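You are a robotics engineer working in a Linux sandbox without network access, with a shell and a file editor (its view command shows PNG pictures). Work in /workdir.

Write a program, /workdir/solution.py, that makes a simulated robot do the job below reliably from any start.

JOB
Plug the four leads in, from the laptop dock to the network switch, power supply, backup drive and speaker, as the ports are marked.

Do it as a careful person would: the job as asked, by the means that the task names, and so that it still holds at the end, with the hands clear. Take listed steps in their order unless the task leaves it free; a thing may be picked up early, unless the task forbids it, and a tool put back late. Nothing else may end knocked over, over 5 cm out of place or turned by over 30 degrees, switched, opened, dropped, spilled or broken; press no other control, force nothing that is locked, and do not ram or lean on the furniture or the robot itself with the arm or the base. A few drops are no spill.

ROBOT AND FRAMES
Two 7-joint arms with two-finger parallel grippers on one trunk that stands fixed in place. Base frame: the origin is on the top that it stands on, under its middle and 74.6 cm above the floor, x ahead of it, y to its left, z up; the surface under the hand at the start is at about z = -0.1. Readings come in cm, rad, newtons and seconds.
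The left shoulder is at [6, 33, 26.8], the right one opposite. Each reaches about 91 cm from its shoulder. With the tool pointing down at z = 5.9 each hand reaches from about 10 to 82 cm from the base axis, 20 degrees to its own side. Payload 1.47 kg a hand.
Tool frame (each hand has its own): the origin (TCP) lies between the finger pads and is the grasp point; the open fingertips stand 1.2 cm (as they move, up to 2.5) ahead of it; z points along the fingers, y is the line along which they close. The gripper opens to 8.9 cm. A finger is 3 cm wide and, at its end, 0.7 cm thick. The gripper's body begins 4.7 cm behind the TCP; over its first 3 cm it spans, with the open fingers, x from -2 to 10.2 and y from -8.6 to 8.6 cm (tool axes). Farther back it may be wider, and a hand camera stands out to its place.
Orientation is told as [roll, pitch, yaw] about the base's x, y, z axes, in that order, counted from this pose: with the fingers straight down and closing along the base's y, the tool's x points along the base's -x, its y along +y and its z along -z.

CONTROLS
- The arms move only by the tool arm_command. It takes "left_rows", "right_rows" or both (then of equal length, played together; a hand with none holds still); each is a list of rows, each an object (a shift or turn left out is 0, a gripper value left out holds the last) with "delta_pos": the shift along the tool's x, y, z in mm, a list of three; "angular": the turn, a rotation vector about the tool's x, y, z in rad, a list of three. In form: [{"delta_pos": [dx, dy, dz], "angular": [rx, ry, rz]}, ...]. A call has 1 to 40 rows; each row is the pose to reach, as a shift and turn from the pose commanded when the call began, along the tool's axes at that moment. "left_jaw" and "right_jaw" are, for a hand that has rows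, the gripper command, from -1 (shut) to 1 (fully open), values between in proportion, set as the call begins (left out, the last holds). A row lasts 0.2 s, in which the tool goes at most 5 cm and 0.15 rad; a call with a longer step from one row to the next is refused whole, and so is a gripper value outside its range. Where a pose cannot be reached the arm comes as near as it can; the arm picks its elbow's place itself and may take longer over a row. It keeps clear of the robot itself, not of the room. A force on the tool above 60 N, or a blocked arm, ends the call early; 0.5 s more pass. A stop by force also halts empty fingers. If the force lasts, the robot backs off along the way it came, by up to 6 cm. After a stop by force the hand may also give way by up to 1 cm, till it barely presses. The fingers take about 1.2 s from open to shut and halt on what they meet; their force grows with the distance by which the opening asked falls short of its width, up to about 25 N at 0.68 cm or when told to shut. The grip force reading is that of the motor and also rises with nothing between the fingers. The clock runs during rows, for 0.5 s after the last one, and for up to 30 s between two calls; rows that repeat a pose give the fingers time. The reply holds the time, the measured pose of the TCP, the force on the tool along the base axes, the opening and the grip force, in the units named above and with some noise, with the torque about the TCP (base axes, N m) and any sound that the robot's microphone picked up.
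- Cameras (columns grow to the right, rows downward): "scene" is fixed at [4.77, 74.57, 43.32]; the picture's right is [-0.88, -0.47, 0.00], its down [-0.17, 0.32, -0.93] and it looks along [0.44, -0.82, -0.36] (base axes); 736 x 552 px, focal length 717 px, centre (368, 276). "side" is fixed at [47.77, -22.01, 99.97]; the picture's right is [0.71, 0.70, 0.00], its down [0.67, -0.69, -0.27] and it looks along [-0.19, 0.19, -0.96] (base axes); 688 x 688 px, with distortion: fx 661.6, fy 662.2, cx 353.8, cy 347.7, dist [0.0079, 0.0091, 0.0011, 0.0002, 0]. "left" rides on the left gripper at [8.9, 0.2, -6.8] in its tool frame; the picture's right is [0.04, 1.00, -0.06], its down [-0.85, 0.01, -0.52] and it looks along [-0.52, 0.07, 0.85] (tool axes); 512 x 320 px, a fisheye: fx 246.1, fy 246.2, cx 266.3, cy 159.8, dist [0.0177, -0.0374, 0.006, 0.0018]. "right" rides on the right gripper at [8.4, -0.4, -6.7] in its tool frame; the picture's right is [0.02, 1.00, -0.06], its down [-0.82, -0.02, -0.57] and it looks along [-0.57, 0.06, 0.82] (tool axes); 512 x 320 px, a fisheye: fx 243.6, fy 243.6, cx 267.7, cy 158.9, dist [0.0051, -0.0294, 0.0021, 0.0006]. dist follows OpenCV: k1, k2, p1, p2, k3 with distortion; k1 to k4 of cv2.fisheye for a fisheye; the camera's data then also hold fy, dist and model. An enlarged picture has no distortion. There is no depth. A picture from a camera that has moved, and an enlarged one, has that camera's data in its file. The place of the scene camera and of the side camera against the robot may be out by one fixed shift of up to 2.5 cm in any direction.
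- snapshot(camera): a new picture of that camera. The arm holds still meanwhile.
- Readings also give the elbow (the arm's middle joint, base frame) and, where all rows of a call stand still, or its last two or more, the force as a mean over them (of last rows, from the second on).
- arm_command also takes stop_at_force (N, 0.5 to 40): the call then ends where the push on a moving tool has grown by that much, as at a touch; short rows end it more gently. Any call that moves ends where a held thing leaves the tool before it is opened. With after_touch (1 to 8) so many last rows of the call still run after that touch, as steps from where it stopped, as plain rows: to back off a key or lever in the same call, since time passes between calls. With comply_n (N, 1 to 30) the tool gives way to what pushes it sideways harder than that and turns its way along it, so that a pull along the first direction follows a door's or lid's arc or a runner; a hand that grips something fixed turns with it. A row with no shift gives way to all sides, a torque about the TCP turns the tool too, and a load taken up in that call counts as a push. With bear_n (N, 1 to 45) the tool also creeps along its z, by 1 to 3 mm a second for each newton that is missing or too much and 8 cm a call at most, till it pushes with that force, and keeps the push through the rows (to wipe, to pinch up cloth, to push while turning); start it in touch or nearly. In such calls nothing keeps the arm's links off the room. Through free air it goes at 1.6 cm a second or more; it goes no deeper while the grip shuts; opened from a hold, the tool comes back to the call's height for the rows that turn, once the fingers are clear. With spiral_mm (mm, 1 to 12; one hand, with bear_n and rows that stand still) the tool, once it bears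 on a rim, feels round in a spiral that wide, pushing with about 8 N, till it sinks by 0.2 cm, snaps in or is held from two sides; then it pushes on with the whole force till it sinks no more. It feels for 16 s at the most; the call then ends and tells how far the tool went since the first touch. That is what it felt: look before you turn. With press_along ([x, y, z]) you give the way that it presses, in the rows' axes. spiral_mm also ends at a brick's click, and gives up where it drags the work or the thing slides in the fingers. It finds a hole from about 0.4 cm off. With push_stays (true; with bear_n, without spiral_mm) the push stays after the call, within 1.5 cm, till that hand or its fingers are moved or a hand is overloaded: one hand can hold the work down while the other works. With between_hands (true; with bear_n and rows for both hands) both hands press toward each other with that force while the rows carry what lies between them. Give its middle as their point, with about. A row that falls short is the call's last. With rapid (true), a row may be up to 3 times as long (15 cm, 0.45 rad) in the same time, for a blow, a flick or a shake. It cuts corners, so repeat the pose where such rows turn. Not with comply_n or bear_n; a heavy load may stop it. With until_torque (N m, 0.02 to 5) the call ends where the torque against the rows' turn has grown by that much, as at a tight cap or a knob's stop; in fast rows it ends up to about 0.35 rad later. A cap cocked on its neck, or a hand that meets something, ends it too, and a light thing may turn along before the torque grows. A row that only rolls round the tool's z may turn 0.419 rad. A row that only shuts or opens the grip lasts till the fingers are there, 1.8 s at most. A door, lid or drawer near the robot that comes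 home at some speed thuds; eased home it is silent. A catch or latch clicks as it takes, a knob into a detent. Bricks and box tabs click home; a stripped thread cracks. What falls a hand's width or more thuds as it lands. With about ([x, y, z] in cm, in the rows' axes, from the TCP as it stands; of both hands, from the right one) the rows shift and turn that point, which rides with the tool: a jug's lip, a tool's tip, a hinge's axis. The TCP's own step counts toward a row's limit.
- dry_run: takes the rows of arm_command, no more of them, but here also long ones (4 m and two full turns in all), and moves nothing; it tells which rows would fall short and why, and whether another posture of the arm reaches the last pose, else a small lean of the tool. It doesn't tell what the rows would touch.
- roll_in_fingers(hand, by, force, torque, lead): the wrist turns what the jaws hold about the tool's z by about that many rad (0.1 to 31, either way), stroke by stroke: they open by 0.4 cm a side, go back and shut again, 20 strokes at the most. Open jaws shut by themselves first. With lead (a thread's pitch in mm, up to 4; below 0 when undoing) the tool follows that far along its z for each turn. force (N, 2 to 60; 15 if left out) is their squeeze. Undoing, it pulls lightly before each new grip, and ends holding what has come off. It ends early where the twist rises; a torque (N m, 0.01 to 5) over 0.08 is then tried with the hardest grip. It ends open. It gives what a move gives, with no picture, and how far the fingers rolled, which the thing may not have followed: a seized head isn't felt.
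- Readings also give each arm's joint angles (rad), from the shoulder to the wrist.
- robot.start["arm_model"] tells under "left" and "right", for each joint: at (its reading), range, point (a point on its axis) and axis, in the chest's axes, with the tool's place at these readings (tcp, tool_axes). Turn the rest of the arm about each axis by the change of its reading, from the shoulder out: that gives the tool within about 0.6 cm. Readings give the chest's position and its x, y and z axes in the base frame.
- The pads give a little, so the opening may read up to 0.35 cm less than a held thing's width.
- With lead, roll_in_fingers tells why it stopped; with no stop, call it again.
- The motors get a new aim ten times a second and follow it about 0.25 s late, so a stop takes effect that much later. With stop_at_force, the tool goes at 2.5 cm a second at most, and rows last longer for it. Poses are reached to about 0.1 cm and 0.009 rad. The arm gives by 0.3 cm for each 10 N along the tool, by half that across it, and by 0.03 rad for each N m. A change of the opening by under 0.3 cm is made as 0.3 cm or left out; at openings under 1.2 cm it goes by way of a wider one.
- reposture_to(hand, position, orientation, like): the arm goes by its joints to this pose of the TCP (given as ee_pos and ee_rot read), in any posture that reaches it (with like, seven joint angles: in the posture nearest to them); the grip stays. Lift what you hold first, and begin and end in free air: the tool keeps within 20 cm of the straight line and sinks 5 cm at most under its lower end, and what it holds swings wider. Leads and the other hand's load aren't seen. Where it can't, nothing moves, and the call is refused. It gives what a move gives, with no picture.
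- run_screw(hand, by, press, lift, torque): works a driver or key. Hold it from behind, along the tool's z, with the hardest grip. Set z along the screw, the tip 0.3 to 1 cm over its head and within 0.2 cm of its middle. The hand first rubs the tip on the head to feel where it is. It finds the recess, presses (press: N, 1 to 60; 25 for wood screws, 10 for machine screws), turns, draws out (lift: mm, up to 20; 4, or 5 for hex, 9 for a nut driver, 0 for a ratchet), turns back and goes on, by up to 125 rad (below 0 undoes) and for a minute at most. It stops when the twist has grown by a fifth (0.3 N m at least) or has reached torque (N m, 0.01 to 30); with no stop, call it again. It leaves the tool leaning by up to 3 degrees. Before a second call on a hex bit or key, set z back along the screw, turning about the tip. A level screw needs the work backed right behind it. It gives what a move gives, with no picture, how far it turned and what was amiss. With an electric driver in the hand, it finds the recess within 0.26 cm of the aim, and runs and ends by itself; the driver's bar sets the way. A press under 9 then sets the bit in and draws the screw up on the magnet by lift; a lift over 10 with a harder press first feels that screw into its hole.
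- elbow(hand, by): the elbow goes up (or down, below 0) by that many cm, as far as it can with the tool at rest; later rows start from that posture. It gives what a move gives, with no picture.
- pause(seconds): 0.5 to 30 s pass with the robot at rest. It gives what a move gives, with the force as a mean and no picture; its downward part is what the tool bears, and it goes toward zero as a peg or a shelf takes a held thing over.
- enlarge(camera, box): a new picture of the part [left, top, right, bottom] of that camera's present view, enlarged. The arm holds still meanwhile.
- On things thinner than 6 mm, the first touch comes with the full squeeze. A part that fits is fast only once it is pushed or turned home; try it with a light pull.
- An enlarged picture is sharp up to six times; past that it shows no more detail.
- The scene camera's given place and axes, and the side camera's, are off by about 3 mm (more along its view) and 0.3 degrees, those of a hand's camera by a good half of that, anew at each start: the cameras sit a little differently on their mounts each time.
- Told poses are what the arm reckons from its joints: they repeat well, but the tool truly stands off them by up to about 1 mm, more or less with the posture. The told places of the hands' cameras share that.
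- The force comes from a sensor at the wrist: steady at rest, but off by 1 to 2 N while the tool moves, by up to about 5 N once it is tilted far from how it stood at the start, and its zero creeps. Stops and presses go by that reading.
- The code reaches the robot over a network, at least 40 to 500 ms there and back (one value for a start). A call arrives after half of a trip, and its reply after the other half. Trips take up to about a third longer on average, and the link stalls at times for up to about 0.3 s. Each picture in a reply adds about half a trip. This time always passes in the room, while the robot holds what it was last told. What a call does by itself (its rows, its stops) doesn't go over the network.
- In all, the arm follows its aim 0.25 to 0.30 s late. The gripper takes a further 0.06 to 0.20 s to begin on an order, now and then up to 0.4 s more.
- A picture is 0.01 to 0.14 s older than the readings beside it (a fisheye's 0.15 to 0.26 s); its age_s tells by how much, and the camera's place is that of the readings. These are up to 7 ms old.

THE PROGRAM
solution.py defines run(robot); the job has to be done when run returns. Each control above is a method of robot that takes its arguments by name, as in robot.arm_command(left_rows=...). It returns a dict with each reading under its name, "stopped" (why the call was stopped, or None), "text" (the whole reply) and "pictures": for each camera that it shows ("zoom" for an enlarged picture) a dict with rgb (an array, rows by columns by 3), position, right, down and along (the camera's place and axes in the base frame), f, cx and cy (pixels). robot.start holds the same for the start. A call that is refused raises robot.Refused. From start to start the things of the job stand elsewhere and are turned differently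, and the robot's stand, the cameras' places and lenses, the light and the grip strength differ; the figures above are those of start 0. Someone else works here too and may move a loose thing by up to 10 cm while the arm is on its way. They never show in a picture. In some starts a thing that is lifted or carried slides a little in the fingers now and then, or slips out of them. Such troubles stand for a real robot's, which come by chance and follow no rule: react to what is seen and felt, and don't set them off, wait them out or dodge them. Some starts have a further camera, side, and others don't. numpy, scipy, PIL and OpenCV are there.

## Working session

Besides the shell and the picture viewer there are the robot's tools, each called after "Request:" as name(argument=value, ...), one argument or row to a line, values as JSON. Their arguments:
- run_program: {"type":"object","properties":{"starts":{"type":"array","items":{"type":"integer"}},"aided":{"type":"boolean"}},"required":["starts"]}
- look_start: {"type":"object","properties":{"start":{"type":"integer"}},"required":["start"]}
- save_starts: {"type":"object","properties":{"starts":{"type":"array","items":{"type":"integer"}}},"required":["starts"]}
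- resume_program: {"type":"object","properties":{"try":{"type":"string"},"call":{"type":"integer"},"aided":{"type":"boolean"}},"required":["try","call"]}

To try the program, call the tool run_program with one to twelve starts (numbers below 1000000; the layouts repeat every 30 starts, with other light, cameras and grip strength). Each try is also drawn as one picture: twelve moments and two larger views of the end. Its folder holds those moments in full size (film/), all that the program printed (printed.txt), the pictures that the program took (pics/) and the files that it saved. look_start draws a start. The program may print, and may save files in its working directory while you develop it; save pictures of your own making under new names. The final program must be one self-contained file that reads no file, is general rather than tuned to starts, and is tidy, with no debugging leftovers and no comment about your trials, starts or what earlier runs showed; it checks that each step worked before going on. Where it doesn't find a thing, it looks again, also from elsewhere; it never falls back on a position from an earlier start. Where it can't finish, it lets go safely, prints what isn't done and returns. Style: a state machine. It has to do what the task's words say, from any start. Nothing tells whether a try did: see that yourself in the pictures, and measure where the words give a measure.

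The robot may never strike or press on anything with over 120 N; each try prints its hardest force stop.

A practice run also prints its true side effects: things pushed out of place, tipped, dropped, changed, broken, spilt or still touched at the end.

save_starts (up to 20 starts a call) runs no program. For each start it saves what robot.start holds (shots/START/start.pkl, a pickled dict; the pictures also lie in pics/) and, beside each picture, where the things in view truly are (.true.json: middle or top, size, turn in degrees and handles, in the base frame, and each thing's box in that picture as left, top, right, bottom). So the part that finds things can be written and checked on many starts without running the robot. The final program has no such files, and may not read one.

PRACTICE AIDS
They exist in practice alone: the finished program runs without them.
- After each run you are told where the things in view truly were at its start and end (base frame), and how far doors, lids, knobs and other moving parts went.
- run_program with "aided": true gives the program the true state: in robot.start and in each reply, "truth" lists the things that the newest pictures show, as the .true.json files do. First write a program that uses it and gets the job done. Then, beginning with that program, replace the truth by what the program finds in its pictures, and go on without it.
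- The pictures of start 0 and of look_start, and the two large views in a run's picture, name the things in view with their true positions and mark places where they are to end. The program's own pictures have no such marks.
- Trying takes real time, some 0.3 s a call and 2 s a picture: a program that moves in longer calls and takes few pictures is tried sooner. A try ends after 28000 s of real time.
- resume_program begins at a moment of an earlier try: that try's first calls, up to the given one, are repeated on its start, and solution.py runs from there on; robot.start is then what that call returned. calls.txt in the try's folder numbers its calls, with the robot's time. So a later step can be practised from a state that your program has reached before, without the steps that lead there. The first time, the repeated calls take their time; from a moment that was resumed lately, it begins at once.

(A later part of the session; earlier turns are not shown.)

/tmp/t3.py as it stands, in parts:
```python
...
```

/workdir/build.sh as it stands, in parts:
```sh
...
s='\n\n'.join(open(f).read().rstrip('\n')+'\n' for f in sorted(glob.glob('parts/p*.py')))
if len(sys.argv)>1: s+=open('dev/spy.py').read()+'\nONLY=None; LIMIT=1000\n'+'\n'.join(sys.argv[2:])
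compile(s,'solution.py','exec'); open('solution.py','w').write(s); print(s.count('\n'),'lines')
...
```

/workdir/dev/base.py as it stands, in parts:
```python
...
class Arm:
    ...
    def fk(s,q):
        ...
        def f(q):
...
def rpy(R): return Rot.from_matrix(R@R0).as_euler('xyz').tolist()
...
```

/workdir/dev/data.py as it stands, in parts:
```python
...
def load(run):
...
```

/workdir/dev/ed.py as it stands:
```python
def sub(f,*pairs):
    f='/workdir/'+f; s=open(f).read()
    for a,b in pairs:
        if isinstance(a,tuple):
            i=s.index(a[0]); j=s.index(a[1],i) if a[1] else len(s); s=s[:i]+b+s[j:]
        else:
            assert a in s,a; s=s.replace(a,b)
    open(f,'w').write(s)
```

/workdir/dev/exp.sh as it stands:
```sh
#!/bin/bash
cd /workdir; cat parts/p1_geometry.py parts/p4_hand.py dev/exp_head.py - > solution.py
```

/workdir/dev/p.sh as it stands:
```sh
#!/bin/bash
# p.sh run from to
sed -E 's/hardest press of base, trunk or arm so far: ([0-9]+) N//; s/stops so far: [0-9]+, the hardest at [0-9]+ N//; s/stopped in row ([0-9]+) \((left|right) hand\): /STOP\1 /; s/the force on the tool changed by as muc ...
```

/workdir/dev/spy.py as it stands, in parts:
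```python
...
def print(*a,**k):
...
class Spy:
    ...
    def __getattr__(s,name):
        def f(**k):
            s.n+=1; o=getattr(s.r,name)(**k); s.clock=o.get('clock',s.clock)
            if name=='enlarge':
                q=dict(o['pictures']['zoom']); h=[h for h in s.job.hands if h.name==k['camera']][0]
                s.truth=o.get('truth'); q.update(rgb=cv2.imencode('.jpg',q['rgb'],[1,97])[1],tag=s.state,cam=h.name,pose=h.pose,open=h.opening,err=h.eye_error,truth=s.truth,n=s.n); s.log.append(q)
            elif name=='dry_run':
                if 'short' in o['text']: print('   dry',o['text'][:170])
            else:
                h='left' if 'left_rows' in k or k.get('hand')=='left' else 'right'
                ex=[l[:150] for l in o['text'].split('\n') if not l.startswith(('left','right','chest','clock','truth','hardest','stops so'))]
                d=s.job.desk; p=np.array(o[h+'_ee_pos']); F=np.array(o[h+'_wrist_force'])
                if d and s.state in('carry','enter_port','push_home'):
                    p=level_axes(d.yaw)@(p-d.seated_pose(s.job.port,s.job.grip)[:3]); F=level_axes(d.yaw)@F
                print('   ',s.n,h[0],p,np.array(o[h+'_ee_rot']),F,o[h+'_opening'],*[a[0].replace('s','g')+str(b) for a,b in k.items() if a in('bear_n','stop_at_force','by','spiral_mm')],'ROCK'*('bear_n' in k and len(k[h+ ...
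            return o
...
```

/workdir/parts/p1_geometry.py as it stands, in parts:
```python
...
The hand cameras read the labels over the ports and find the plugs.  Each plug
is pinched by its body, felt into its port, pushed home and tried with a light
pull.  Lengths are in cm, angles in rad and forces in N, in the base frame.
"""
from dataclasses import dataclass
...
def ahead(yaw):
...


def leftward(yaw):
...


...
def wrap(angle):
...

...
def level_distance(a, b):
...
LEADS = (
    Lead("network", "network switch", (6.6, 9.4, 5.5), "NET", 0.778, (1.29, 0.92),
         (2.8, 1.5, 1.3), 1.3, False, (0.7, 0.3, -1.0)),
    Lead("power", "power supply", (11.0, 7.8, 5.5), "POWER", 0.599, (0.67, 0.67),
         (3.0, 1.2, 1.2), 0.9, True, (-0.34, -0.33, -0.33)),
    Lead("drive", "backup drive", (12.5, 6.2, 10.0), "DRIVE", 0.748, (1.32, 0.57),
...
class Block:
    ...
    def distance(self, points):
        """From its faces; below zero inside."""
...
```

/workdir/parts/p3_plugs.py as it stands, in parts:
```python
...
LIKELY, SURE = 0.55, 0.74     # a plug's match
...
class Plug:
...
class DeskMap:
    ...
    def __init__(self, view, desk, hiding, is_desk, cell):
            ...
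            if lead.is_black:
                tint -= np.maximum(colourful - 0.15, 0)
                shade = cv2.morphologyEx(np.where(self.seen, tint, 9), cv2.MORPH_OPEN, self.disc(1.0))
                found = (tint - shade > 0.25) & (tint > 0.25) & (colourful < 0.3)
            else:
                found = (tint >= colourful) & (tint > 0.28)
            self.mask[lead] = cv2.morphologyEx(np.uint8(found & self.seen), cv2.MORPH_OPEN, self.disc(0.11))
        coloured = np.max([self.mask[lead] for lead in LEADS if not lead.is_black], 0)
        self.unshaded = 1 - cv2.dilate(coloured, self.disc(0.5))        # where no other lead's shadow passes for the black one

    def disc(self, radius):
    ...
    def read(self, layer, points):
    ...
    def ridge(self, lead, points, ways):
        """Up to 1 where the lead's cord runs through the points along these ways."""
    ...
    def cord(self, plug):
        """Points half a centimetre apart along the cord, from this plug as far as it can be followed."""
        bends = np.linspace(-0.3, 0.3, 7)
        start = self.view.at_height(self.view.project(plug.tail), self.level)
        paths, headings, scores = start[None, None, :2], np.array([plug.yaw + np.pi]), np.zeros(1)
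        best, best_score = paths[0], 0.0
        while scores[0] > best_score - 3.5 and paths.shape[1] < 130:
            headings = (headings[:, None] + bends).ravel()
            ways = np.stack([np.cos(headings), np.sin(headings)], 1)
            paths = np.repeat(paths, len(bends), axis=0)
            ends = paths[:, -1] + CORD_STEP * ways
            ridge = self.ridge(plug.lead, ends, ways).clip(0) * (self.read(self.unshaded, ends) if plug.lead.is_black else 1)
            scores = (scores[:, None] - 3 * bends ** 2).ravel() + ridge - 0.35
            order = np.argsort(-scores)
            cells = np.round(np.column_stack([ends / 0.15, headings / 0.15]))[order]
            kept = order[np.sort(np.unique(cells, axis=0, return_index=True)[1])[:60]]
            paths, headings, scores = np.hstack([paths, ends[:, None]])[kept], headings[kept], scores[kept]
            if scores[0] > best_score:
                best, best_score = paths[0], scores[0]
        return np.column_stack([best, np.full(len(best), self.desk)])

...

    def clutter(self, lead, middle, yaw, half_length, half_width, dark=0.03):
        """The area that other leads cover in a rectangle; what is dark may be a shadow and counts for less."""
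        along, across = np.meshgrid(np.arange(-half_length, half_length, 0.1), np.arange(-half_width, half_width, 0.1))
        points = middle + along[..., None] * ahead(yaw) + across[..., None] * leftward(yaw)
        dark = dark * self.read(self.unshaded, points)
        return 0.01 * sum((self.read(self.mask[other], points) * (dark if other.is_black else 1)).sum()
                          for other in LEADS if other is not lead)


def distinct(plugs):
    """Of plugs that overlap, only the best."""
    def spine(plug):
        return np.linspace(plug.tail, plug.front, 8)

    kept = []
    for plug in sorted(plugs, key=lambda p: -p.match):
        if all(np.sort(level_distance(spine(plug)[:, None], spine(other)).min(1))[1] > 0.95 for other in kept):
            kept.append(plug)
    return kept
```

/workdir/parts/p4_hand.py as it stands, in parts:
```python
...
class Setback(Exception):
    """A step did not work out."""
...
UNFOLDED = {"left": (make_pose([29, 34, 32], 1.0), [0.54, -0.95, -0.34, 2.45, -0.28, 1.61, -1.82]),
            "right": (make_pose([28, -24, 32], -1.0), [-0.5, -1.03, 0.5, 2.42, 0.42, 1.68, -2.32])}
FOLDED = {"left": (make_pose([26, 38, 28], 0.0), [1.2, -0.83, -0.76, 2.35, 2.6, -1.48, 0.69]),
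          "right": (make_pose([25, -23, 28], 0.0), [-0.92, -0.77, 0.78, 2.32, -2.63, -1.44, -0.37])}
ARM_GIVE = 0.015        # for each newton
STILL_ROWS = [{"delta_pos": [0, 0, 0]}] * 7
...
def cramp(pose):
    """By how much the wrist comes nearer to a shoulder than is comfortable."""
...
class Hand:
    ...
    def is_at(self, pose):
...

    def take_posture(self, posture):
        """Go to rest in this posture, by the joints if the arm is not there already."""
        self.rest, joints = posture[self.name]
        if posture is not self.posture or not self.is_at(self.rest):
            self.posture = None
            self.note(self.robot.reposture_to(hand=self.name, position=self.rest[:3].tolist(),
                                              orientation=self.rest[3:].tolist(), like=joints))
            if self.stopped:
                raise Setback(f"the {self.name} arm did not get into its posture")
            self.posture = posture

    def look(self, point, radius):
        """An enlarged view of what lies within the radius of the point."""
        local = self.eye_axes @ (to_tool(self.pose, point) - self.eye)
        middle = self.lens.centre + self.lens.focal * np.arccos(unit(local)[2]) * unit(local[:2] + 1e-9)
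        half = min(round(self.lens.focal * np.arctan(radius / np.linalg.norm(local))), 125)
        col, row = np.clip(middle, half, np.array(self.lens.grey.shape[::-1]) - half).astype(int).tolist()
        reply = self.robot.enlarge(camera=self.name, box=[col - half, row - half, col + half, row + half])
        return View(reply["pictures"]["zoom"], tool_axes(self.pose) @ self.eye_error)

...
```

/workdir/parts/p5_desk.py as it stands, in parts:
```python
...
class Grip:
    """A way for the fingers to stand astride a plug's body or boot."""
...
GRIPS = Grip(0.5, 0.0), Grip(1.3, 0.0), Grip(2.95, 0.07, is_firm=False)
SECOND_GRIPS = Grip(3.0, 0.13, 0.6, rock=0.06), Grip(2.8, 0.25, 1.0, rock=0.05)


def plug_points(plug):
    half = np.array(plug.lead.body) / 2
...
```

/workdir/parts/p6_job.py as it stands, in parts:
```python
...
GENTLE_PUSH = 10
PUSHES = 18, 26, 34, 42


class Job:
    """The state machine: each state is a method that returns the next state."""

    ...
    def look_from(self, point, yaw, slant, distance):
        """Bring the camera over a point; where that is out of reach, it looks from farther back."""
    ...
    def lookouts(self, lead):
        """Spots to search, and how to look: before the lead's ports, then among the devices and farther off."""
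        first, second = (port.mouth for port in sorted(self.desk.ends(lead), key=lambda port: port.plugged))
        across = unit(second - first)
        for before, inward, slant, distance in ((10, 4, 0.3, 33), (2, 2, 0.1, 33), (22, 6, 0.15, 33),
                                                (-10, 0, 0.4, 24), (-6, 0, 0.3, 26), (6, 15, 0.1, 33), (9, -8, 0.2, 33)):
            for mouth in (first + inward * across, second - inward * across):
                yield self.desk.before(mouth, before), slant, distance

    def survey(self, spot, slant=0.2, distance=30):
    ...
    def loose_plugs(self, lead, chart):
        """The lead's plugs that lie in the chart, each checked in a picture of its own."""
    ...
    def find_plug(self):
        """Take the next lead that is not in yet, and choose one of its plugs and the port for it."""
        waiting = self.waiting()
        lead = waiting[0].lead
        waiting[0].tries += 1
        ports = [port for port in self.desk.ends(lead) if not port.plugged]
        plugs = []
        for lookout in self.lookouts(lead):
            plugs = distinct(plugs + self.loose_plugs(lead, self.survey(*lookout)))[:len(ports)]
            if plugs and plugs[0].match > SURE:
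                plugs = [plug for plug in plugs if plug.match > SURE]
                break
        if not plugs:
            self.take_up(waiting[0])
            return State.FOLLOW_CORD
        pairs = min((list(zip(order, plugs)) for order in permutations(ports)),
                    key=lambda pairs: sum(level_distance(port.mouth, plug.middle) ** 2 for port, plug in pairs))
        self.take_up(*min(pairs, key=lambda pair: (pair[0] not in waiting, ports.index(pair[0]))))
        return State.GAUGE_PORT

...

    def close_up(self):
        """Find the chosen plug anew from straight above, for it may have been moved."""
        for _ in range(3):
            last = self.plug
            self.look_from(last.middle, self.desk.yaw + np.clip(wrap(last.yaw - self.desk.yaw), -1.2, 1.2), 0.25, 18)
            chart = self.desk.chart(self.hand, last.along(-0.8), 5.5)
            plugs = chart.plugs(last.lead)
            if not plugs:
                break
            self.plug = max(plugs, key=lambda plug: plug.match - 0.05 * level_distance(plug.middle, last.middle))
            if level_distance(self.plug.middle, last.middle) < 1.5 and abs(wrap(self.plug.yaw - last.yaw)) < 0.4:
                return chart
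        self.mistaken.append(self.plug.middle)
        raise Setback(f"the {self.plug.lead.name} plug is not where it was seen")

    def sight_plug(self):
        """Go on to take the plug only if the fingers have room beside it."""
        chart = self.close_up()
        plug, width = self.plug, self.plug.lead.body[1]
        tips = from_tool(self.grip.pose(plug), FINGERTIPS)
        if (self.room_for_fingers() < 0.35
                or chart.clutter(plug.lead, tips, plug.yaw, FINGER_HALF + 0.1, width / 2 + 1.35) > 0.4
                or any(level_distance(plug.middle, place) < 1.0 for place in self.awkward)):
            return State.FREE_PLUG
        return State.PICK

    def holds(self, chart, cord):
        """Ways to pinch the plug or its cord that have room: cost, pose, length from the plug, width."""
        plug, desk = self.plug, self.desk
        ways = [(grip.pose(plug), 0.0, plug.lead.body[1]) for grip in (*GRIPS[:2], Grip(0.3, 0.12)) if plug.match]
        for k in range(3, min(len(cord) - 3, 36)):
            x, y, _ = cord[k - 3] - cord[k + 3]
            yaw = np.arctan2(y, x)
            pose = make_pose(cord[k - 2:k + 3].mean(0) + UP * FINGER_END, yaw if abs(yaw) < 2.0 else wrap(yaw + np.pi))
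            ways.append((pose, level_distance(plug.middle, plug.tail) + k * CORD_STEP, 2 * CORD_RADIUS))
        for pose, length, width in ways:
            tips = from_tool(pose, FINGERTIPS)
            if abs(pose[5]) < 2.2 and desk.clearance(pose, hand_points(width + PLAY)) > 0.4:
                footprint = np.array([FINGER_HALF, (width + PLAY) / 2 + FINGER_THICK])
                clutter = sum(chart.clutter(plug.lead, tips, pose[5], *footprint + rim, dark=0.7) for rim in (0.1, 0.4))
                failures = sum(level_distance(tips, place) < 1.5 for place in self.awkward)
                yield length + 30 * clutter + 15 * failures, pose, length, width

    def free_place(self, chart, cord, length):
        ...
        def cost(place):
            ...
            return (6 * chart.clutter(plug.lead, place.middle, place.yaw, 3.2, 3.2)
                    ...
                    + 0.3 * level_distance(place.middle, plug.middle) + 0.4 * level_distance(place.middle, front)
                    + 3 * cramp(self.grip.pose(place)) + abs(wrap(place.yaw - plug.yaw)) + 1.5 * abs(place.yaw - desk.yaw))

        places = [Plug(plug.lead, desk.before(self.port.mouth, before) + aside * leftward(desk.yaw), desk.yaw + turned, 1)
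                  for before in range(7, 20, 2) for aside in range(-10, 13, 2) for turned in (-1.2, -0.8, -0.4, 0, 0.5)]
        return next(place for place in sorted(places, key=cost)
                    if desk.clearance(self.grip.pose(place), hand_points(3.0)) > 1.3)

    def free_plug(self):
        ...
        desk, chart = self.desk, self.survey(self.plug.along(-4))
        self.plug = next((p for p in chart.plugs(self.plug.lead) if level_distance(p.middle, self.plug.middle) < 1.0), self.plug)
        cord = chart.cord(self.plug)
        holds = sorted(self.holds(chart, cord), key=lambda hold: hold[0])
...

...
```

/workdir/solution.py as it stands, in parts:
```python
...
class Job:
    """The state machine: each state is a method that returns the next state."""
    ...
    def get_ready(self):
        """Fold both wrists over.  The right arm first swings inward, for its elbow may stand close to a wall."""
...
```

```bash
cd /workdir && pkill -f t3.py; cat /tmp/r1.txt /tmp/r2.txt | tail -n +6 | grep -v "^03[34]"; cat > /tmp/b.py <<'E'
import sys,re,glob; sys.path.insert(0,'/workdir/dev')
from base import *
from scipy.optimize import minimize
np.set_printoptions(precision=2,suppress=True,linewidth=200)
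d=pickle.load(open(f'/workdir/shots/29/start.pkl','rb')); W=pickle.load(open('/tmp/walls.pkl','rb'))
N=np.array([[np.cos(y),np.sin(y),0] for y,o,s in W.values()]); C=np.array([o@n+19 for (y,o,s),n in zip(W.values(),N)])
print('wall x',[(y,((C-N[:,1]*y)/N[:,0]).min().round()) for y in(-30,-15,0,15,30,45)])
def seg(A,a,b):
    F=[A.fk(q) for q in np.linspace(a,b,9)]; T=np.array([f[0] for f in F]); E=np.array([f[2][3] for f in F])
    dev=np.linalg.norm(T-np.linspace(T[0],T[-1],9),axis=1).max()
    H=np.vstack([f[0]+np.array([(0,5.5,1.5),(0,-5.5,1.5),(11.6,0,-6),(11.6,0,-10),(0,8.6,-4),(0,-8.6,-4)])@f[1].T for f in F])
    return dev,(C-H@N.T).min(),min(T[0,2],T[-1,2])-T[:,2].min(),H.min(0),H.max(0),E.min(0),E.max(0)
r=lambda x:max(x,0)
for h,U,F,ms in(('right',[-0.46,-1.02,0.48,2.42,0.41,1.67,-2.29],[-0.88,-0.74,0.78,2.32,-2.65,-1.42,-0.34],([-.5,-.95,1.,2.6,-.9,-.2,-1.2],[-.5,-.95,.6,1.8,-.9,-.2,-1.2])),
   ('left',[0.54,-0.95,-0.34,2.45,-0.28,1.61,-1.82],[1.15,-0.8,-0.75,2.35,2.63,-1.46,0.64],([.8,-.9,-1.2,2.6,1.,-.2,-.5],[.8,-.9,-.7,1.8,1.,-.2,-.5]))):
    A=Arm(d,h); U=np.array(U); F=np.array(F)
    def cost(M):
        c=0
        for a,b in((U,M),(M,F)):
            dev,gap,sink,lo,hi,el,eh=seg(A,a,b)
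            c+=r(dev-17)**2*3+r(9-gap)**2+r(sink-3)**2+r(24-lo[2])**2+r(-13.2-el[0])**2*3+r(45-el[2])**2+r(hi[2]-70)**2
            c+=(r(hi[1]-10)**2+r(-36-lo[1])**2+r(-27-el[1])**2) if h=='right' else r(3-lo[1])**2+r(hi[1]-58)**2
        return c+.3*((M-(U+F)/2)**2).sum()+100*r(M[3]-2.8)**2
    for M in ms:
        o=minimize(cost,M,method='Powell',options=dict(maxfev=1200)); M=o.x.round(2); t,R,P,_=A.fk(M); print(h,round(o.fun,1),'M',M,t,np.array(rpy(R)))
        for a,b in((U,M),(M,F)): o=seg(A,a,b); print('    ',np.array(o[:3]),*[x.round(0) for x in o[3:]])
E
python /tmp/b.py
```

```text
038_202 93 [-0.] [0.01 0.  ] [0.09 0.02]
037_172 106 [0.] [0.03 0.  ] [0.12 0.02] 38+n0.67 45+p0.71 45-p0.68 45-p0.67
028_112 105 [0.1] [0.1  0.01] [0.1  0.01] 29+p0.67 29-p0.68 39+p0.67 51+p0.72 51-p0.71
029_111 79 [0.01] [0.05 0.04] [0.1  0.12]
031_120 63 [-0.] [0.03 0.01] [0.16 0.03]
031_121 42 [-0.] [0.01 0.02] [0.04 0.11]
wall x [(-30, np.float64(55.0)), (-15, np.float64(59.0)), (0, np.float64(60.0)), (15, np.float64(60.0)), (30, np.float64(58.0)), (45, np.float64(55.0))]
right 0.1 M [-0.43 -1.    0.95  2.33 -1.02  0.15 -1.35] [43.72  1.31 49.05] [ 2.23 -1.55 -2.18]
     [17.03  8.92  0.  ] [ 21. -32.  31.] [49. 10. 54.] [-13. -21.  45.] [-13. -20.  46.]
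     [11.72 12.17  0.79] [ 13. -32.  25.] [48. 10. 49.] [-13. -20.  45.] [ -2. -17.  51.]
right 0.1 M [-0.18 -0.87  0.73  2.33 -1.08  0.15 -1.34] [41.42  0.53 53.32] [ 1.44 -1.39 -1.27]
     [16.77  9.13  0.  ] [ 21. -32.  31.] [49.  8. 57.] [-13. -26.  46.] [-13. -21.  49.]
     [11.94 14.09  0.39] [ 13. -32.  26.] [46.  9. 55.] [-13. -26.  49.] [ -2. -18.  51.]
left 0.7 M [ 0.75 -1.06 -0.19  2.82  1.25  0.09 -1.93] [40.34 16.36 42.41] [-1.15  1.04  1.16]
     [12.   14.36  0.  ] [22. 10. 30.] [45. 39. 55.] [-11.  45.  46.] [-10.  49.  48.]
     [13.28  8.98  0.84] [14. 12. 25.] [48. 48. 56.] [-10.  49.  46.] [ 2. 51. 50.]
left 2.4 M [ 1.84 -1.02 -0.78  2.81  1.02 -0.75  1.6 ] [41.51  7.56 34.32] [ 0.28 -1.25 -1.1 ]
     [17.04 12.59  0.  ] [22.  2. 25.] [48. 39. 55.] [-11.  45.  45.] [16. 56. 48.]
     [13.69  8.8   2.19] [14.  3. 24.] [50. 47. 38.] [ 2. 51. 45.] [16. 55. 50.]
```

```bash
cd /workdir && python - <<'E'
import sys; sys.path.insert(0,'dev')
from ed import sub
sub('parts/p4_hand.py',
("""ARM_GIVE =""","""# Halfway between the two the hand points into the free middle, so that the elbow need not swing back.
HALF_FOLDED = {"left": (np.array([40.3, 16.4, 42.4, -1.15, 1.04, 1.16]), [0.75, -1.06, -0.19, 2.82, 1.25, 0.09, -1.93]),
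               "right": (np.array([41.4, 0.5, 53.3, 1.44, -1.39, -1.27]), [-0.18, -0.87, 0.73, 2.33, -1.08, 0.15, -1.34])}
ARM_GIVE ="""),
(("    def take_posture","    def look("),'''    def take_posture(self, posture):
        """Go to rest in this posture, by the joints if the arm is not there already."""
        self.rest, goal = posture[self.name]
        if posture is self.posture and self.is_at(self.rest):
            return
        self.posture = None
        for stage in (HALF_FOLDED, posture) if abs(goal[4] - self.joints[4]) > 2 else (posture,):
            pose, joints = stage[self.name]
            self.note(self.robot.reposture_to(hand=self.name, position=pose[:3].tolist(),
                                              orientation=pose[3:].tolist(), like=joints))
            if self.stopped:
                raise Setback(f"the {self.name} arm did not get into its posture")
        self.posture = posture

'''),
)
E
cat parts/p*.py - > solution.py <<'E'
np.set_printoptions(precision=2,suppress=True,linewidth=200)
def run(robot):
    job=Job(robot); log=[]; t=[0]
    for h in job.hands:
        h.calibrate=lambda:0
        def note(o,h=h,n=h.note):
            n(o); ex=[l[:160] for l in o['text'].split('\n') if not l.startswith(('left_','right_','chest','clock','truth','stops so','left joints','right joints'))]
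            if ex: print(h.name,ex,h.joints)
            log.append(h.name[0]+'%.0f,%.0f/%.1f'%(*h.elbow[:2],o['clock']-t[0])); t[0]=o['clock']; return o
        h.note=note
    try:
        job.get_ready()
        for h in job.hands: h.take_posture(UNFOLDED); h.take_posture(FOLDED)
    except (Setback,robot.Refused) as e: print(e)
    print(*log[:9],*log[11:13])
E
```

```text
(no output)
```

Request:
run_program(
  starts=[105,176,132,179,70],
)

```text
start 105: the program ran to its end; ended at 40 s after 15 calls; force stops 0; side effects: none; picture: runs/043_start105/film.png
truly, at the start (base frame, cm): network lead middle [26.0, 24.4, -0.4]; network plug middle [27.5, 4.8, 0.0], turned -100.0 degrees; network plug middle [46.9, 35.2, 0.0], turned -92.0 degrees; power lead middle [43.9, 22.3, -0.3]; power plug middle [51.0, 14.3, 0.0], turned -126.0 degrees; power plug middle [51.3, 26.6, 0.0], turned -105.0 degrees; drive lead middle [35.9, -15.7, -0.4]; drive plug middle [41.1, -3.9, -0.1], turned -43.0 degrees; drive plug middle [42.4, -23.0, -0.1], turned -72.0 degrees; sound lead middle [23.5, -14.0, -0.4]; sound plug middle [34.4, 4.1, 0.0], turned -72.0 degrees; sound plug middle [37.2, -30.8, 0.0], turned -112.0 degrees
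truly, at the end (base frame, cm): network lead middle [26.0, 24.4, -0.4]; network plug middle [27.5, 4.8, 0.0], turned -100.0 degrees; network plug middle [46.9, 35.2, 0.0], turned -92.0 degrees; power lead middle [43.9, 22.3, -0.3]; power plug middle [51.0, 14.3, 0.0], turned -126.0 degrees; power plug middle [51.3, 26.6, 0.0], turned -105.0 degrees; drive lead middle [35.9, -15.7, -0.4]; drive plug middle [41.1, -3.9, -0.1], turned -43.0 degrees; drive plug middle [42.4, -23.0, -0.1], turned -72.0 degrees; sound lead middle [23.5, -14.0, -0.4]; sound plug middle [34.4, 4.1, 0.0], turned -72.0 degrees; sound plug middle [37.2, -30.8, 0.0], turned -112.0 degrees
l-11,45/1.6 r9,-30/1.8 r-13,-21/2.4 l-10,50/2.5 l2,51/3.7 r-13,-26/2.9 r-2,-18/2.5 l-10,49/3.7 l-11,45/2.4 r-13,-26/2.6 r-13,-21/2.5

start 176: the program ran to its end; ended at 45 s after 15 calls; force stops 0; side effects: none; picture: runs/043_start176/film.png
truly, at the start (base frame, cm): network lead middle [22.5, 35.8, -0.3]; network plug middle [37.7, 19.2, 0.1], turned -118.0 degrees; network plug middle [29.7, 51.3, 0.1], turned -121.0 degrees; power lead middle [28.7, 32.8, -0.3]; power plug middle [37.7, 29.3, 0.1], turned -82.0 degrees; power plug middle [34.9, 38.0, 0.1], turned -93.0 degrees; drive lead middle [34.5, -0.1, -0.3]; drive plug middle [36.8, 4.2, 0.0], turned -122.0 degrees; drive plug middle [45.0, -6.0, 0.0], turned -90.0 degrees; sound lead middle [27.8, -5.8, -0.3]; sound plug middle [40.2, 10.5, 0.1], turned -103.0 degrees; sound plug middle [37.7, -20.5, 0.1], turned -54.0 degrees
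truly, at the end (base frame, cm): network lead middle [22.5, 35.8, -0.3]; network plug middle [37.7, 19.2, 0.1], turned -118.0 degrees; network plug middle [29.7, 51.3, 0.1], turned -121.0 degrees; power lead middle [28.7, 32.8, -0.3]; power plug middle [37.7, 29.3, 0.1], turned -82.0 degrees; power plug middle [34.9, 38.0, 0.1], turned -93.0 degrees; drive lead middle [34.5, -0.1, -0.3]; drive plug middle [36.8, 4.2, 0.0], turned -122.0 degrees; drive plug middle [45.0, -6.0, 0.0], turned -90.0 degrees; sound lead middle [27.8, -5.8, -0.3]; sound plug middle [40.2, 10.5, 0.1], turned -103.0 degrees; sound plug middle [37.7, -20.5, 0.1], turned -54.0 degrees
l-11,45/5.9 r9,-30/1.4 r-13,-21/2.1 l-10,49/2.6 l2,51/4.0 r-13,-27/3.1 r-2,-18/2.6 l-10,49/3.7 l-11,45/2.6 r-13,-26/2.7 r-13,-21/3.0

start 132: the program ran to its end; ended at 43 s after 15 calls; force stops 0; side effects: none; picture: runs/043_start132/film.png
truly, at the start (base frame, cm): network lead middle [20.8, 40.9, 0.0]; network plug middle [24.4, 23.5, 0.5], turned -65.0 degrees; network plug middle [37.8, 55.6, 0.5], turned -98.0 degrees; power lead middle [25.0, 34.3, 0.1]; power plug middle [31.0, 27.7, 0.4], turned -87.0 degrees; power plug middle [33.3, 38.5, 0.4], turned -117.0 degrees; drive lead middle [34.3, 5.9, 0.0]; drive plug middle [43.3, 8.8, 0.3], turned -106.0 degrees; drive plug middle [40.2, -0.9, 0.3], turned -108.0 degrees; sound lead middle [31.3, 4.0, 0.0]; sound plug middle [42.5, 27.5, 0.4], turned -50.0 degrees; sound plug middle [38.5, -12.4, 0.4], turned -48.0 degrees
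truly, at the end (base frame, cm): network lead middle [20.8, 40.9, 0.0]; network plug middle [24.4, 23.5, 0.5], turned -65.0 degrees; network plug middle [37.8, 55.6, 0.5], turned -98.0 degrees; power lead middle [25.0, 34.3, 0.1]; power plug middle [31.0, 27.7, 0.4], turned -87.0 degrees; power plug middle [33.3, 38.5, 0.4], turned -117.0 degrees; drive lead middle [34.3, 5.9, 0.0]; drive plug middle [43.3, 8.8, 0.3], turned -106.0 degrees; drive plug middle [40.2, -0.9, 0.3], turned -108.0 degrees; sound lead middle [31.3, 4.0, 0.0]; sound plug middle [42.5, 27.5, 0.4], turned -50.0 degrees; sound plug middle [38.5, -12.4, 0.4], turned -48.0 degrees
l-11,45/5.5 r9,-29/1.4 r-13,-21/2.0 l-10,49/2.5 l2,51/3.6 r-13,-26/2.9 r-2,-18/2.5 l-10,49/3.7 l-11,45/2.4 r-13,-27/2.6 r-13,-21/2.5

start 179: the program ran to its end; ended at 43 s after 15 calls; force stops 0; side effects: none; picture: runs/043_start179/film.png
truly, at the start (base frame, cm): network lead middle [20.5, 19.0, -0.2]; network plug middle [31.4, -1.1, 0.1], turned -126.0 degrees; network plug middle [34.1, 33.2, 0.1], turned -85.0 degrees; power lead middle [35.0, 24.1, -0.3]; power plug middle [39.2, 15.3, 0.1], turned -114.0 degrees; power plug middle [44.3, 26.6, 0.1], turned -114.0 degrees; drive lead middle [26.3, 3.7, -0.3]; drive plug middle [35.2, 7.5, 0.0], turned -106.0 degrees; drive plug middle [31.7, -4.4, 0.0], turned -106.0 degrees; sound lead middle [22.8, -7.3, -0.2]; sound plug middle [41.7, 5.4, 0.1], turned -115.0 degrees; sound plug middle [28.7, -23.1, 0.1], turned -115.0 degrees
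truly, at the end (base frame, cm): network lead middle [20.5, 19.0, -0.2]; network plug middle [31.4, -1.1, 0.1], turned -126.0 degrees; network plug middle [34.1, 33.2, 0.1], turned -85.0 degrees; power lead middle [35.0, 24.1, -0.3]; power plug middle [39.2, 15.3, 0.1], turned -114.0 degrees; power plug middle [44.3, 26.6, 0.1], turned -114.0 degrees; drive lead middle [26.3, 3.7, -0.3]; drive plug middle [35.2, 7.5, 0.0], turned -106.0 degrees; drive plug middle [31.7, -4.4, 0.0], turned -106.0 degrees; sound lead middle [22.8, -7.3, -0.2]; sound plug middle [41.7, 5.4, 0.1], turned -115.0 degrees; sound plug middle [28.7, -23.1, 0.1], turned -115.0 degrees
l-11,45/1.8 r9,-30/2.0 r-13,-21/2.9 l-10,50/2.7 l2,51/3.9 r-13,-26/3.1 r-2,-18/2.7 l-10,49/3.8 l-11,45/2.7 r-13,-26/2.8 r-13,-21/2.7

start 70: the program ran to its end; ended at 44 s after 15 calls; force stops 0; side effects: none; picture: runs/043_start70/film.png
truly, at the start (base frame, cm): network lead middle [29.9, 23.6, -0.6]; network plug middle [29.6, 9.6, -0.2], turned -84.0 degrees; network plug middle [49.0, 27.3, -0.2], turned -167.0 degrees; power lead middle [34.8, 20.1, -0.6]; power plug middle [38.3, 10.5, -0.3], turned -124.0 degrees; power plug middle [42.4, 20.1, -0.3], turned -146.0 degrees; drive lead middle [22.3, -18.0, -0.6]; drive plug middle [28.9, -7.1, -0.4], turned -46.0 degrees; drive plug middle [28.0, -25.4, -0.4], turned -82.0 degrees; sound lead middle [17.9, -15.9, -0.6]; sound plug middle [28.1, 2.6, -0.3], turned -91.0 degrees; sound plug middle [31.0, -35.2, -0.3], turned -136.0 degrees
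truly, at the end (base frame, cm): network lead middle [29.9, 23.6, -0.6]; network plug middle [29.6, 9.6, -0.2], turned -84.0 degrees; network plug middle [49.0, 27.3, -0.2], turned -167.0 degrees; power lead middle [34.8, 20.1, -0.6]; power plug middle [38.3, 10.5, -0.3], turned -124.0 degrees; power plug middle [42.4, 20.1, -0.3], turned -146.0 degrees; drive lead middle [22.3, -18.0, -0.6]; drive plug middle [28.9, -7.1, -0.4], turned -46.0 degrees; drive plug middle [28.0, -25.4, -0.4], turned -82.0 degrees; sound lead middle [17.9, -15.9, -0.6]; sound plug middle [28.1, 2.6, -0.3], turned -91.0 degrees; sound plug middle [31.0, -35.2, -0.3], turned -136.0 degrees
l-11,45/2.5 r9,-30/1.7 r-13,-21/2.5 l-11,49/2.7 l2,51/4.5 r-13,-26/3.1 r-2,-18/2.7 l-10,49/3.8 l-11,45/2.6 r-13,-26/2.7 r-13,-21/2.7
```

```bash
cd /workdir && grep -c "no room to look\|no clear way" runs/0[23]*/trace.txt | grep -v ":0"; python - <<'E'
import sys; sys.path.insert(0,'dev')
from ed import sub
sub('parts/p3_plugs.py',
(("    def clutter(","def distinct"),'''    def clutter(self, lead, middle, yaw, half_length, half_width, own=np.inf, dark=0.03):
        """The area that leads cover in a rectangle.

        This lead does not count within its own half-width of the middle line.
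        What is dark may be a shadow and counts for less.
        """
        along, across = np.mgrid[-half_length:half_length:0.1, -half_width:half_width:0.1]
        points = middle + along[..., None] * ahead(yaw) + across[..., None] * leftward(yaw)
        covers = {other: self.read(self.mask[other], points) for other in LEADS}
        covers[lead] *= abs(across) > own
        dark = dark * self.read(self.unshaded, points)
        return 0.01 * sum((cover * (dark if other.is_black else 1)).sum() for other, cover in covers.items())


'''),
("""        self.unshaded = 1 - cv2.dilate(coloured, self.disc(0.5))        # where no other lead's shadow passes for the black one
""","""        self.unshaded = 1 - cv2.dilate(coloured, self.disc(0.5))        # clear of the coloured leads' shadows
"""),
("""            ridge = self.ridge(plug.lead, ends, ways).clip(0) * (self.read(self.unshaded, ends) if plug.lead.is_black else 1)
""","""            ridge = self.ridge(plug.lead, ends, ways).clip(0)
            if plug.lead.is_black:
                ridge *= self.read(self.unshaded, ends)
"""))
sub('parts/p6_job.py',
("""        plugs = []
        for lookout in self.lookouts(lead):
            plugs = distinct(plugs + self.loose_plugs(lead, self.survey(*lookout)))[:len(ports)]
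            if plugs and plugs[0].match > SURE:
                plugs = [plug for plug in plugs if plug.match > SURE]
                break
""","""        plugs = []
        for count, lookout in enumerate(self.lookouts(lead), 1):
            plugs = distinct(plugs + self.loose_plugs(lead, self.survey(*lookout)))[:len(ports)]
            sure = [plug for plug in plugs if plug.match > SURE]
            if len(sure) >= (len(ports) if count < 4 else 1):
                plugs = sure
                break
"""),
(("    def close_up","    def sight_plug"),'''    def close_up(self):
        """Find the chosen plug anew from near by, for it may have been moved.  Glare calls for other angles."""
        sightings = []
        for turned, slant in ((0, 0.25), (0, 0.25), (0, 0.55), (0.8, 0.45), (-0.8, 0.45)):
            last = self.plug
            yaw = self.desk.yaw + np.clip(wrap(last.yaw - self.desk.yaw) + turned, -1.2, 1.2)
            self.look_from(last.middle, yaw, slant, 18)
            chart = self.desk.chart(self.hand, last.along(-0.8), 5.5)
            plugs = chart.plugs(last.lead)
            if not plugs:
                continue
            self.plug = max(plugs, key=lambda plug: plug.match - 0.05 * level_distance(plug.middle, last.middle))
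            if level_distance(self.plug.middle, last.middle) < 1.5 and abs(wrap(self.plug.yaw - last.yaw)) < 0.4:
                sightings.append((self.plug, chart))
                if self.plug.match > SURE:
                    break
        if not sightings:
            self.mistaken.append(self.plug.middle)
            raise Setback(f"the {self.plug.lead.name} plug is not where it was seen")
        self.plug, chart = max(sightings, key=lambda sighting: sighting[0].match)
        return chart

'''),
("""        plug, width = self.plug, self.plug.lead.body[1]
        tips =""","""        plug, half = self.plug, self.plug.lead.body[1] / 2
        tips ="""),
("FINGER_HALF + 0.1, width / 2 + 1.35) > 0.4","FINGER_HALF + 0.1, half + 1.35, own=half + 0.45) > 0.4"),
("for grip in (*GRIPS[:2], Grip(0.3, 0.12)) if plug.match]","for grip in MOVING_GRIPS if plug.match]"),
("""                clutter = sum(chart.clutter(plug.lead, tips, pose[5], *footprint + rim, dark=0.7) for rim in (0.1, 0.4))
""","""                clutter = sum(chart.clutter(plug.lead, tips, pose[5], *footprint + rim, own=width / 2 + 0.5, dark=0.7)
                              for rim in (0.1, 0.4))
"""),
("""        self.plug = next((p for p in chart.plugs(self.plug.lead) if level_distance(p.middle, self.plug.middle) < 1.0), self.plug)
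""","""        doubt = 1.0 if self.plug.match else 5.0
        self.plug = next((plug for plug in chart.plugs(self.plug.lead)
                          if level_distance(plug.middle, self.plug.middle) < doubt), self.plug)
"""),
("""        for before, inward, slant, distance in ((10, 4, 0.3, 33), (2, 2, 0.1, 33), (22, 6, 0.15, 33),
                                                (-10, 0, 0.4, 24), (-6, 0, 0.3, 26), (6, 15, 0.1, 33), (9, -8, 0.2, 33)):
""","""        for before, inward, slant, distance in LOOKOUTS:
"""),
("""PUSHES = 18, 26, 34, 42
""","""PUSHES = 18, 26, 34, 42
# Where to look for a plug: before its port and toward the lead's other port; the camera's slant and distance.
LOOKOUTS = ((10, 4, 0.3, 33), (2, 2, 0.1, 33), (22, 6, 0.15, 33), (-10, 0, 0.4, 24), (-6, 0, 0.3, 26),
            (6, 15, 0.1, 33), (9, -8, 0.2, 33))
"""),
("""                    + 3 * cramp(self.grip.pose(place)) + abs(wrap(place.yaw - plug.yaw)) + 1.5 * abs(place.yaw - desk.yaw))

        places = [Plug(plug.lead, desk.before(self.port.mouth, before) + aside * leftward(desk.yaw), desk.yaw + turned, 1)
                  for before in range(7, 20, 2) for aside in range(-10, 13, 2) for turned in (-1.2, -0.8, -0.4, 0, 0.5)]
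""","""                    + 3 * cramp(self.grip.pose(place))
                    + abs(wrap(place.yaw - plug.yaw)) + 1.5 * abs(place.yaw - desk.yaw))

        places = [Plug(plug.lead, desk.before(front, before) + aside * leftward(desk.yaw), desk.yaw + turned, 1)
                  for before in range(-3, 10, 2) for aside in range(-10, 13, 2)
                  for turned in (-1.2, -0.8, -0.4, 0, 0.5)]
"""))
sub('parts/p5_desk.py',
("""SECOND_GRIPS = Grip(3.0, 0.13, 0.6, rock=0.06), Grip(2.8, 0.25, 1.0, rock=0.05)
""","""SECOND_GRIPS = Grip(3.0, 0.13, 0.6, rock=0.06), Grip(2.8, 0.25, 1.0, rock=0.05)
# For a plug that is only to be laid elsewhere.
MOVING_GRIPS = *GRIPS[:2], Grip(0.3, 0.12), Grip(-1.4, 0.0)
"""))
sub('parts/p1_geometry.py',
("""is pinched by its body, felt into its port, pushed home and tried with a light
pull.  Lengths are in cm, angles in rad and forces in N, in the base frame.
""","""is pinched by its body, felt into its port, pushed until it snaps in and then
looked at.  Lengths are in cm, angles in rad and forces in N, in the base frame.
"""))
sub('parts/p4_hand.py',
(("HALF_FOLDED = ","ARM_GIVE"),'''HALF_FOLDED = {
    "left": (np.array([40.3, 16.4, 42.4, -1.15, 1.04, 1.16]), [0.75, -1.06, -0.19, 2.82, 1.25, 0.09, -1.93]),
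    "right": (np.array([41.4, 0.5, 53.3, 1.44, -1.39, -1.27]), [-0.18, -0.87, 0.73, 2.33, -1.08, 0.15, -1.34])}
'''))
sub('dev/spy.py',("if not l.startswith(('left','right','chest','clock','truth','hardest','stops so'))","if not l.startswith(('left_','right_','left joints','right joints','chest','clock','truth','hardest','stops so'))"),
("ex=[l[:150]","ex=[l.replace('hand out of reach, approached as far as the arm can','SHORT').replace(' (1 is at the shoulder)','')[:150]"),
("o[h+'_joint angles'][5]) if h=='right' else ''","o[h+'_joint angles'][5])"))
E
./build.sh dev "LIMIT=1500"
```

```text
runs/027_start82/trace.txt:1
runs/036_start172/trace.txt:12
1560 lines
unused: []
long lines: 4
```

Request:
run_program(
  starts=[175,176],
)

```text
start 175: the program ran to its end; ended at 1552 s after 962 calls; force stops 0; side effects: none; picture: runs/044_start175/film.png
truly, at the start (base frame, cm): network lead middle [19.9, 5.3, 0.1]; network plug middle [36.8, -9.7, 0.5], turned -52.0 degrees; network plug middle [19.4, 23.6, 0.5], turned -59.0 degrees; power lead middle [31.5, 10.5, 0.1]; power plug middle [37.6, 8.3, 0.4], turned -26.0 degrees; power plug middle [35.3, 21.2, 0.4], turned -69.0 degrees; drive lead middle [42.6, -24.2, 0.1]; drive plug middle [45.5, -19.3, 0.3], turned -83.0 degrees; drive plug middle [53.3, -25.3, 0.3], turned -62.0 degrees; sound lead middle [35.4, -21.2, 0.1]; sound plug middle [44.7, -6.7, 0.4], turned -87.0 degrees; sound plug middle [50.8, -36.9, 0.4], turned -88.0 degrees
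truly, at the end (base frame, cm): network lead middle [30.2, 13.5, 0.7]; network plug middle [45.6, -1.0, 2.8], turned -76.0 degrees; network plug middle [38.1, 29.4, 2.8], turned -76.0 degrees; power lead middle [36.0, 6.7, 1.4]; power plug middle [44.3, 3.2, 2.8], turned -76.0 degrees; power plug middle [41.3, 15.3, 2.9], turned -77.0 degrees; drive lead middle [38.7, -18.0, 0.6]; drive plug middle [49.0, -22.7, 0.6], turned -100.0 degrees; drive plug middle [35.0, -22.2, 0.8], turned -161.0 degrees; sound lead middle [38.4, -22.3, 0.8]; sound plug middle [46.7, -5.2, 2.8], turned -76.0 degrees; sound plug middle [54.3, -35.6, 2.8], turned -76.0 degrees
.n.n.p.p.dFCFCF.s.sRsCFCFCFCFCFCFCFCFCFR
free_plug: the drive lead caught on the way x5; sight_plug: the drive plug is not where it was seen; free_plug: the fingers came down on something x3; free_plug: the fingers shut to 1.03 cm; free_plug: the fingers shut to 1.01 cm; regrip: the fingers shut to 0.0 cm; Not done: the drive lead is not plugged into the laptop dock.; Not done: the drive lead is not plugged into the backup drive.; END t 1552 cpu 243; WANT 45.3,-1.0 37.9,29.3 44.2,3.2 41.2,15.2 47.2,-9.6 50.2,-21.6 46.5,-5.2 54.1,-35.5 z2.9 x1

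start 176: the program ran to its end; ended at 905 s after 492 calls; force stops 0; side effects: none; picture: runs/044_start176/film.png
truly, at the start (base frame, cm): network lead middle [22.5, 35.8, -0.3]; network plug middle [37.7, 19.2, 0.1], turned -118.0 degrees; network plug middle [29.7, 51.3, 0.1], turned -121.0 degrees; power lead middle [28.7, 32.8, -0.3]; power plug middle [37.7, 29.3, 0.1], turned -82.0 degrees; power plug middle [34.9, 38.0, 0.1], turned -93.0 degrees; drive lead middle [34.5, -0.1, -0.3]; drive plug middle [36.8, 4.2, 0.0], turned -122.0 degrees; drive plug middle [45.0, -6.0, 0.0], turned -90.0 degrees; sound lead middle [27.8, -5.8, -0.3]; sound plug middle [40.2, 10.5, 0.1], turned -103.0 degrees; sound plug middle [37.7, -20.5, 0.1], turned -54.0 degrees
truly, at the end (base frame, cm): network lead middle [32.2, 32.3, 0.4]; network plug middle [45.5, 18.9, 2.4], turned -85.0 degrees; network plug middle [42.9, 50.0, 2.4], turned -85.0 degrees; power lead middle [37.0, 28.7, 1.5]; power plug middle [44.9, 23.2, 2.5], turned -85.0 degrees; power plug middle [43.8, 35.6, 2.5], turned -85.0 degrees; drive lead middle [39.4, 3.7, 1.1]; drive plug middle [46.0, 10.1, 2.4], turned -86.0 degrees; drive plug middle [47.0, -2.3, 2.4], turned -85.0 degrees; sound lead middle [34.6, -2.2, 0.4]; sound plug middle [45.9, 14.5, 2.5], turned -85.0 degrees; sound plug middle [48.6, -16.7, 2.4], turned -85.0 degrees
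.nFF.n.p.p.dF.d.sRsF.s
END t 905 cpu 72; WANT 45.3,18.9 42.6,50.0 44.7,23.3 43.6,35.6 45.8,10.1 46.9,-2.3 45.8,14.5 48.4,-16.7 z2.6 x1
```

```bash
cd /workdir && cat > dev/s.sh <<'E'
#!/bin/bash
/workdir/dev/p.sh $1 | grep -n -E "^==|^[a-z_]+:|pic \|.*\| |seat|clutter|pop|SHORT|limit|leant" | grep -v -E "take_stock|recover|check_below|== carry|== enter_port|== push_home|gauge_port|== check_seat" | sed -E 's/ call ([0-9]+) t [0-9]+ pic / c\1 p/' | cut -c1-${2:-130}
E
chmod +x dev/s.sh; dev/s.sh 044_175 | awk '/ d \[/{f=1} f' | head -52; python dev/holds.py 044_175 0,1,2,3,4,5,6,7
```

```text
197: pic | 46 | d [ 45.22 -19.24] 0.11 m0.93 | d [ 52.69 -25.32] 0.45 m0.63
198: pic | 47 | d [ 45.19 -19.22] 0.11 m0.92
199: pic | 48 | d [ 52.82 -25.25] 0.48 m0.60
201: pic | 49 | d [ 45.26 -19.26] 0.12 m0.92 | d [ 52.8 -25.44] 0.43 m0.73
202: pic | 50 | d [ 45.23 -19.25] 0.12 m0.92
203: pic | 51 | d [ 52.92 -25.28] 0.48 m0.70
205: pic | 52 | d [ 45.32 -19.23] 0.10 m0.94
206: pic | 53 | d [ 45.26 -19.21] 0.11 m0.82
208: pic | 54 | d [ 45.34 -19.25] 0.12 m0.94 | d [ 52.52 -25.62] 0.45 m0.59
209: pic | 55 | d [ 45.32 -19.23] 0.11 m0.83
216:== sight_plug c168 p59 drive backup drive
218: pic | 59 | d [ 45.3 -19.24] 0.12 m0.92
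219: clutter 0.00
220:== pick c170 p60 drive backup drive
242: seat drive 0.0
244:== find_plug c187 p61
246: pic | 61 | d [ 53.57 -26.33] 1.11 m0.77
247: pic | 62 | d [ 53.66 -26.16] 1.07 m0.67
249: pic | 63 | d [ 53.64 -26.18] 1.09 m0.91
250: pic | 64 | d [ 53.69 -26.16] 1.08 m0.88
252:== free_plug c193 p65 drive laptop dock
254: pic | 65 | d [ 53.9 -26.17] 1.08 m0.93
266:== find_plug c207 p66
268: pic | 66 | d [ 42.04 -24.39] -0.90 m0.55
271: pic | 68 | d [ 42.08 -24.33] -0.89 m0.57
278: pic | 72 | d [ 42.32 -24.25] -0.83 m0.64
281: pic | 74 | d [ 42.29 -24.19] -0.75 m0.63
283: 224 r [56.02 -8.01 15.39] [ 0.01 -0. 1.78] [ 0.4 0.7 -0.2] 8.88 E-20 J0.5,-1.6 right SHORT: row 15 (row 15: joint 6 at its en
292: pic | 80 | d [ 41.87 -24.22] -0.92 m0.56
299: pic | 84 | d [ 42. -24.09] -0.87 m0.58
301:== follow_cord c241 p86 drive laptop dock
304:== free_plug c245 p88 drive laptop dock
306: pic | 88 | d [ 42.27 -24.2 ] -0.73 m0.57
314:free_plug: the drive lead caught on the way
320:== find_plug c259 p89
322: pic | 89 | d [ 42.87 -24.31] -0.77 m0.61
325: pic | 91 | d [ 42.93 -24.32] -0.83 m0.68 | d [ 39.09 -20.62] -0.26 m0.56
333: pic | 96 | d [ 42.89 -24.25] -0.83 m0.76
336: pic | 98 | d [ 42.9 -24.26] -0.83 m0.77
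338: 277 r [56.06 -8.09 15.41] [ 0.01 -0. 1.78] [ 0.4 1.1 -0.5] 8.88 E-20 J0.4,-1.6 right SHORT: row 15 (row 15: joint 6 at its en
347: pic | 104 | d [ 42.59 -24.27] -0.89 m0.57
354: pic | 108 | d [ 42.73 -24.05] -0.83 m0.74
356:== follow_cord c294 p110 drive laptop dock
359:== free_plug c298 p112 drive laptop dock
361: pic | 112 | d [ 42.92 -24.28] -0.83 m0.69
369:free_plug: the drive lead caught on the way
375:== find_plug c312 p113
377: pic | 113 | d [ 43.16 -24.15] -0.84 m0.73
380: pic | 115 | d [ 43.12 -24.04] -0.84 m0.79
387: pic | 119 | d [ 43.18 -24.11] -0.83 m0.81
390: pic | 121 | d [ 43.18 -24.12] -0.83 m0.81
392: 329 r [56.08 -8.09 15.46] [0. 0.01 1.78] [ 0.4 1. -0.4] 8.88 E-20 J0.4,-1.6 right SHORT: row 15 (row 15: the arm is stretched
```

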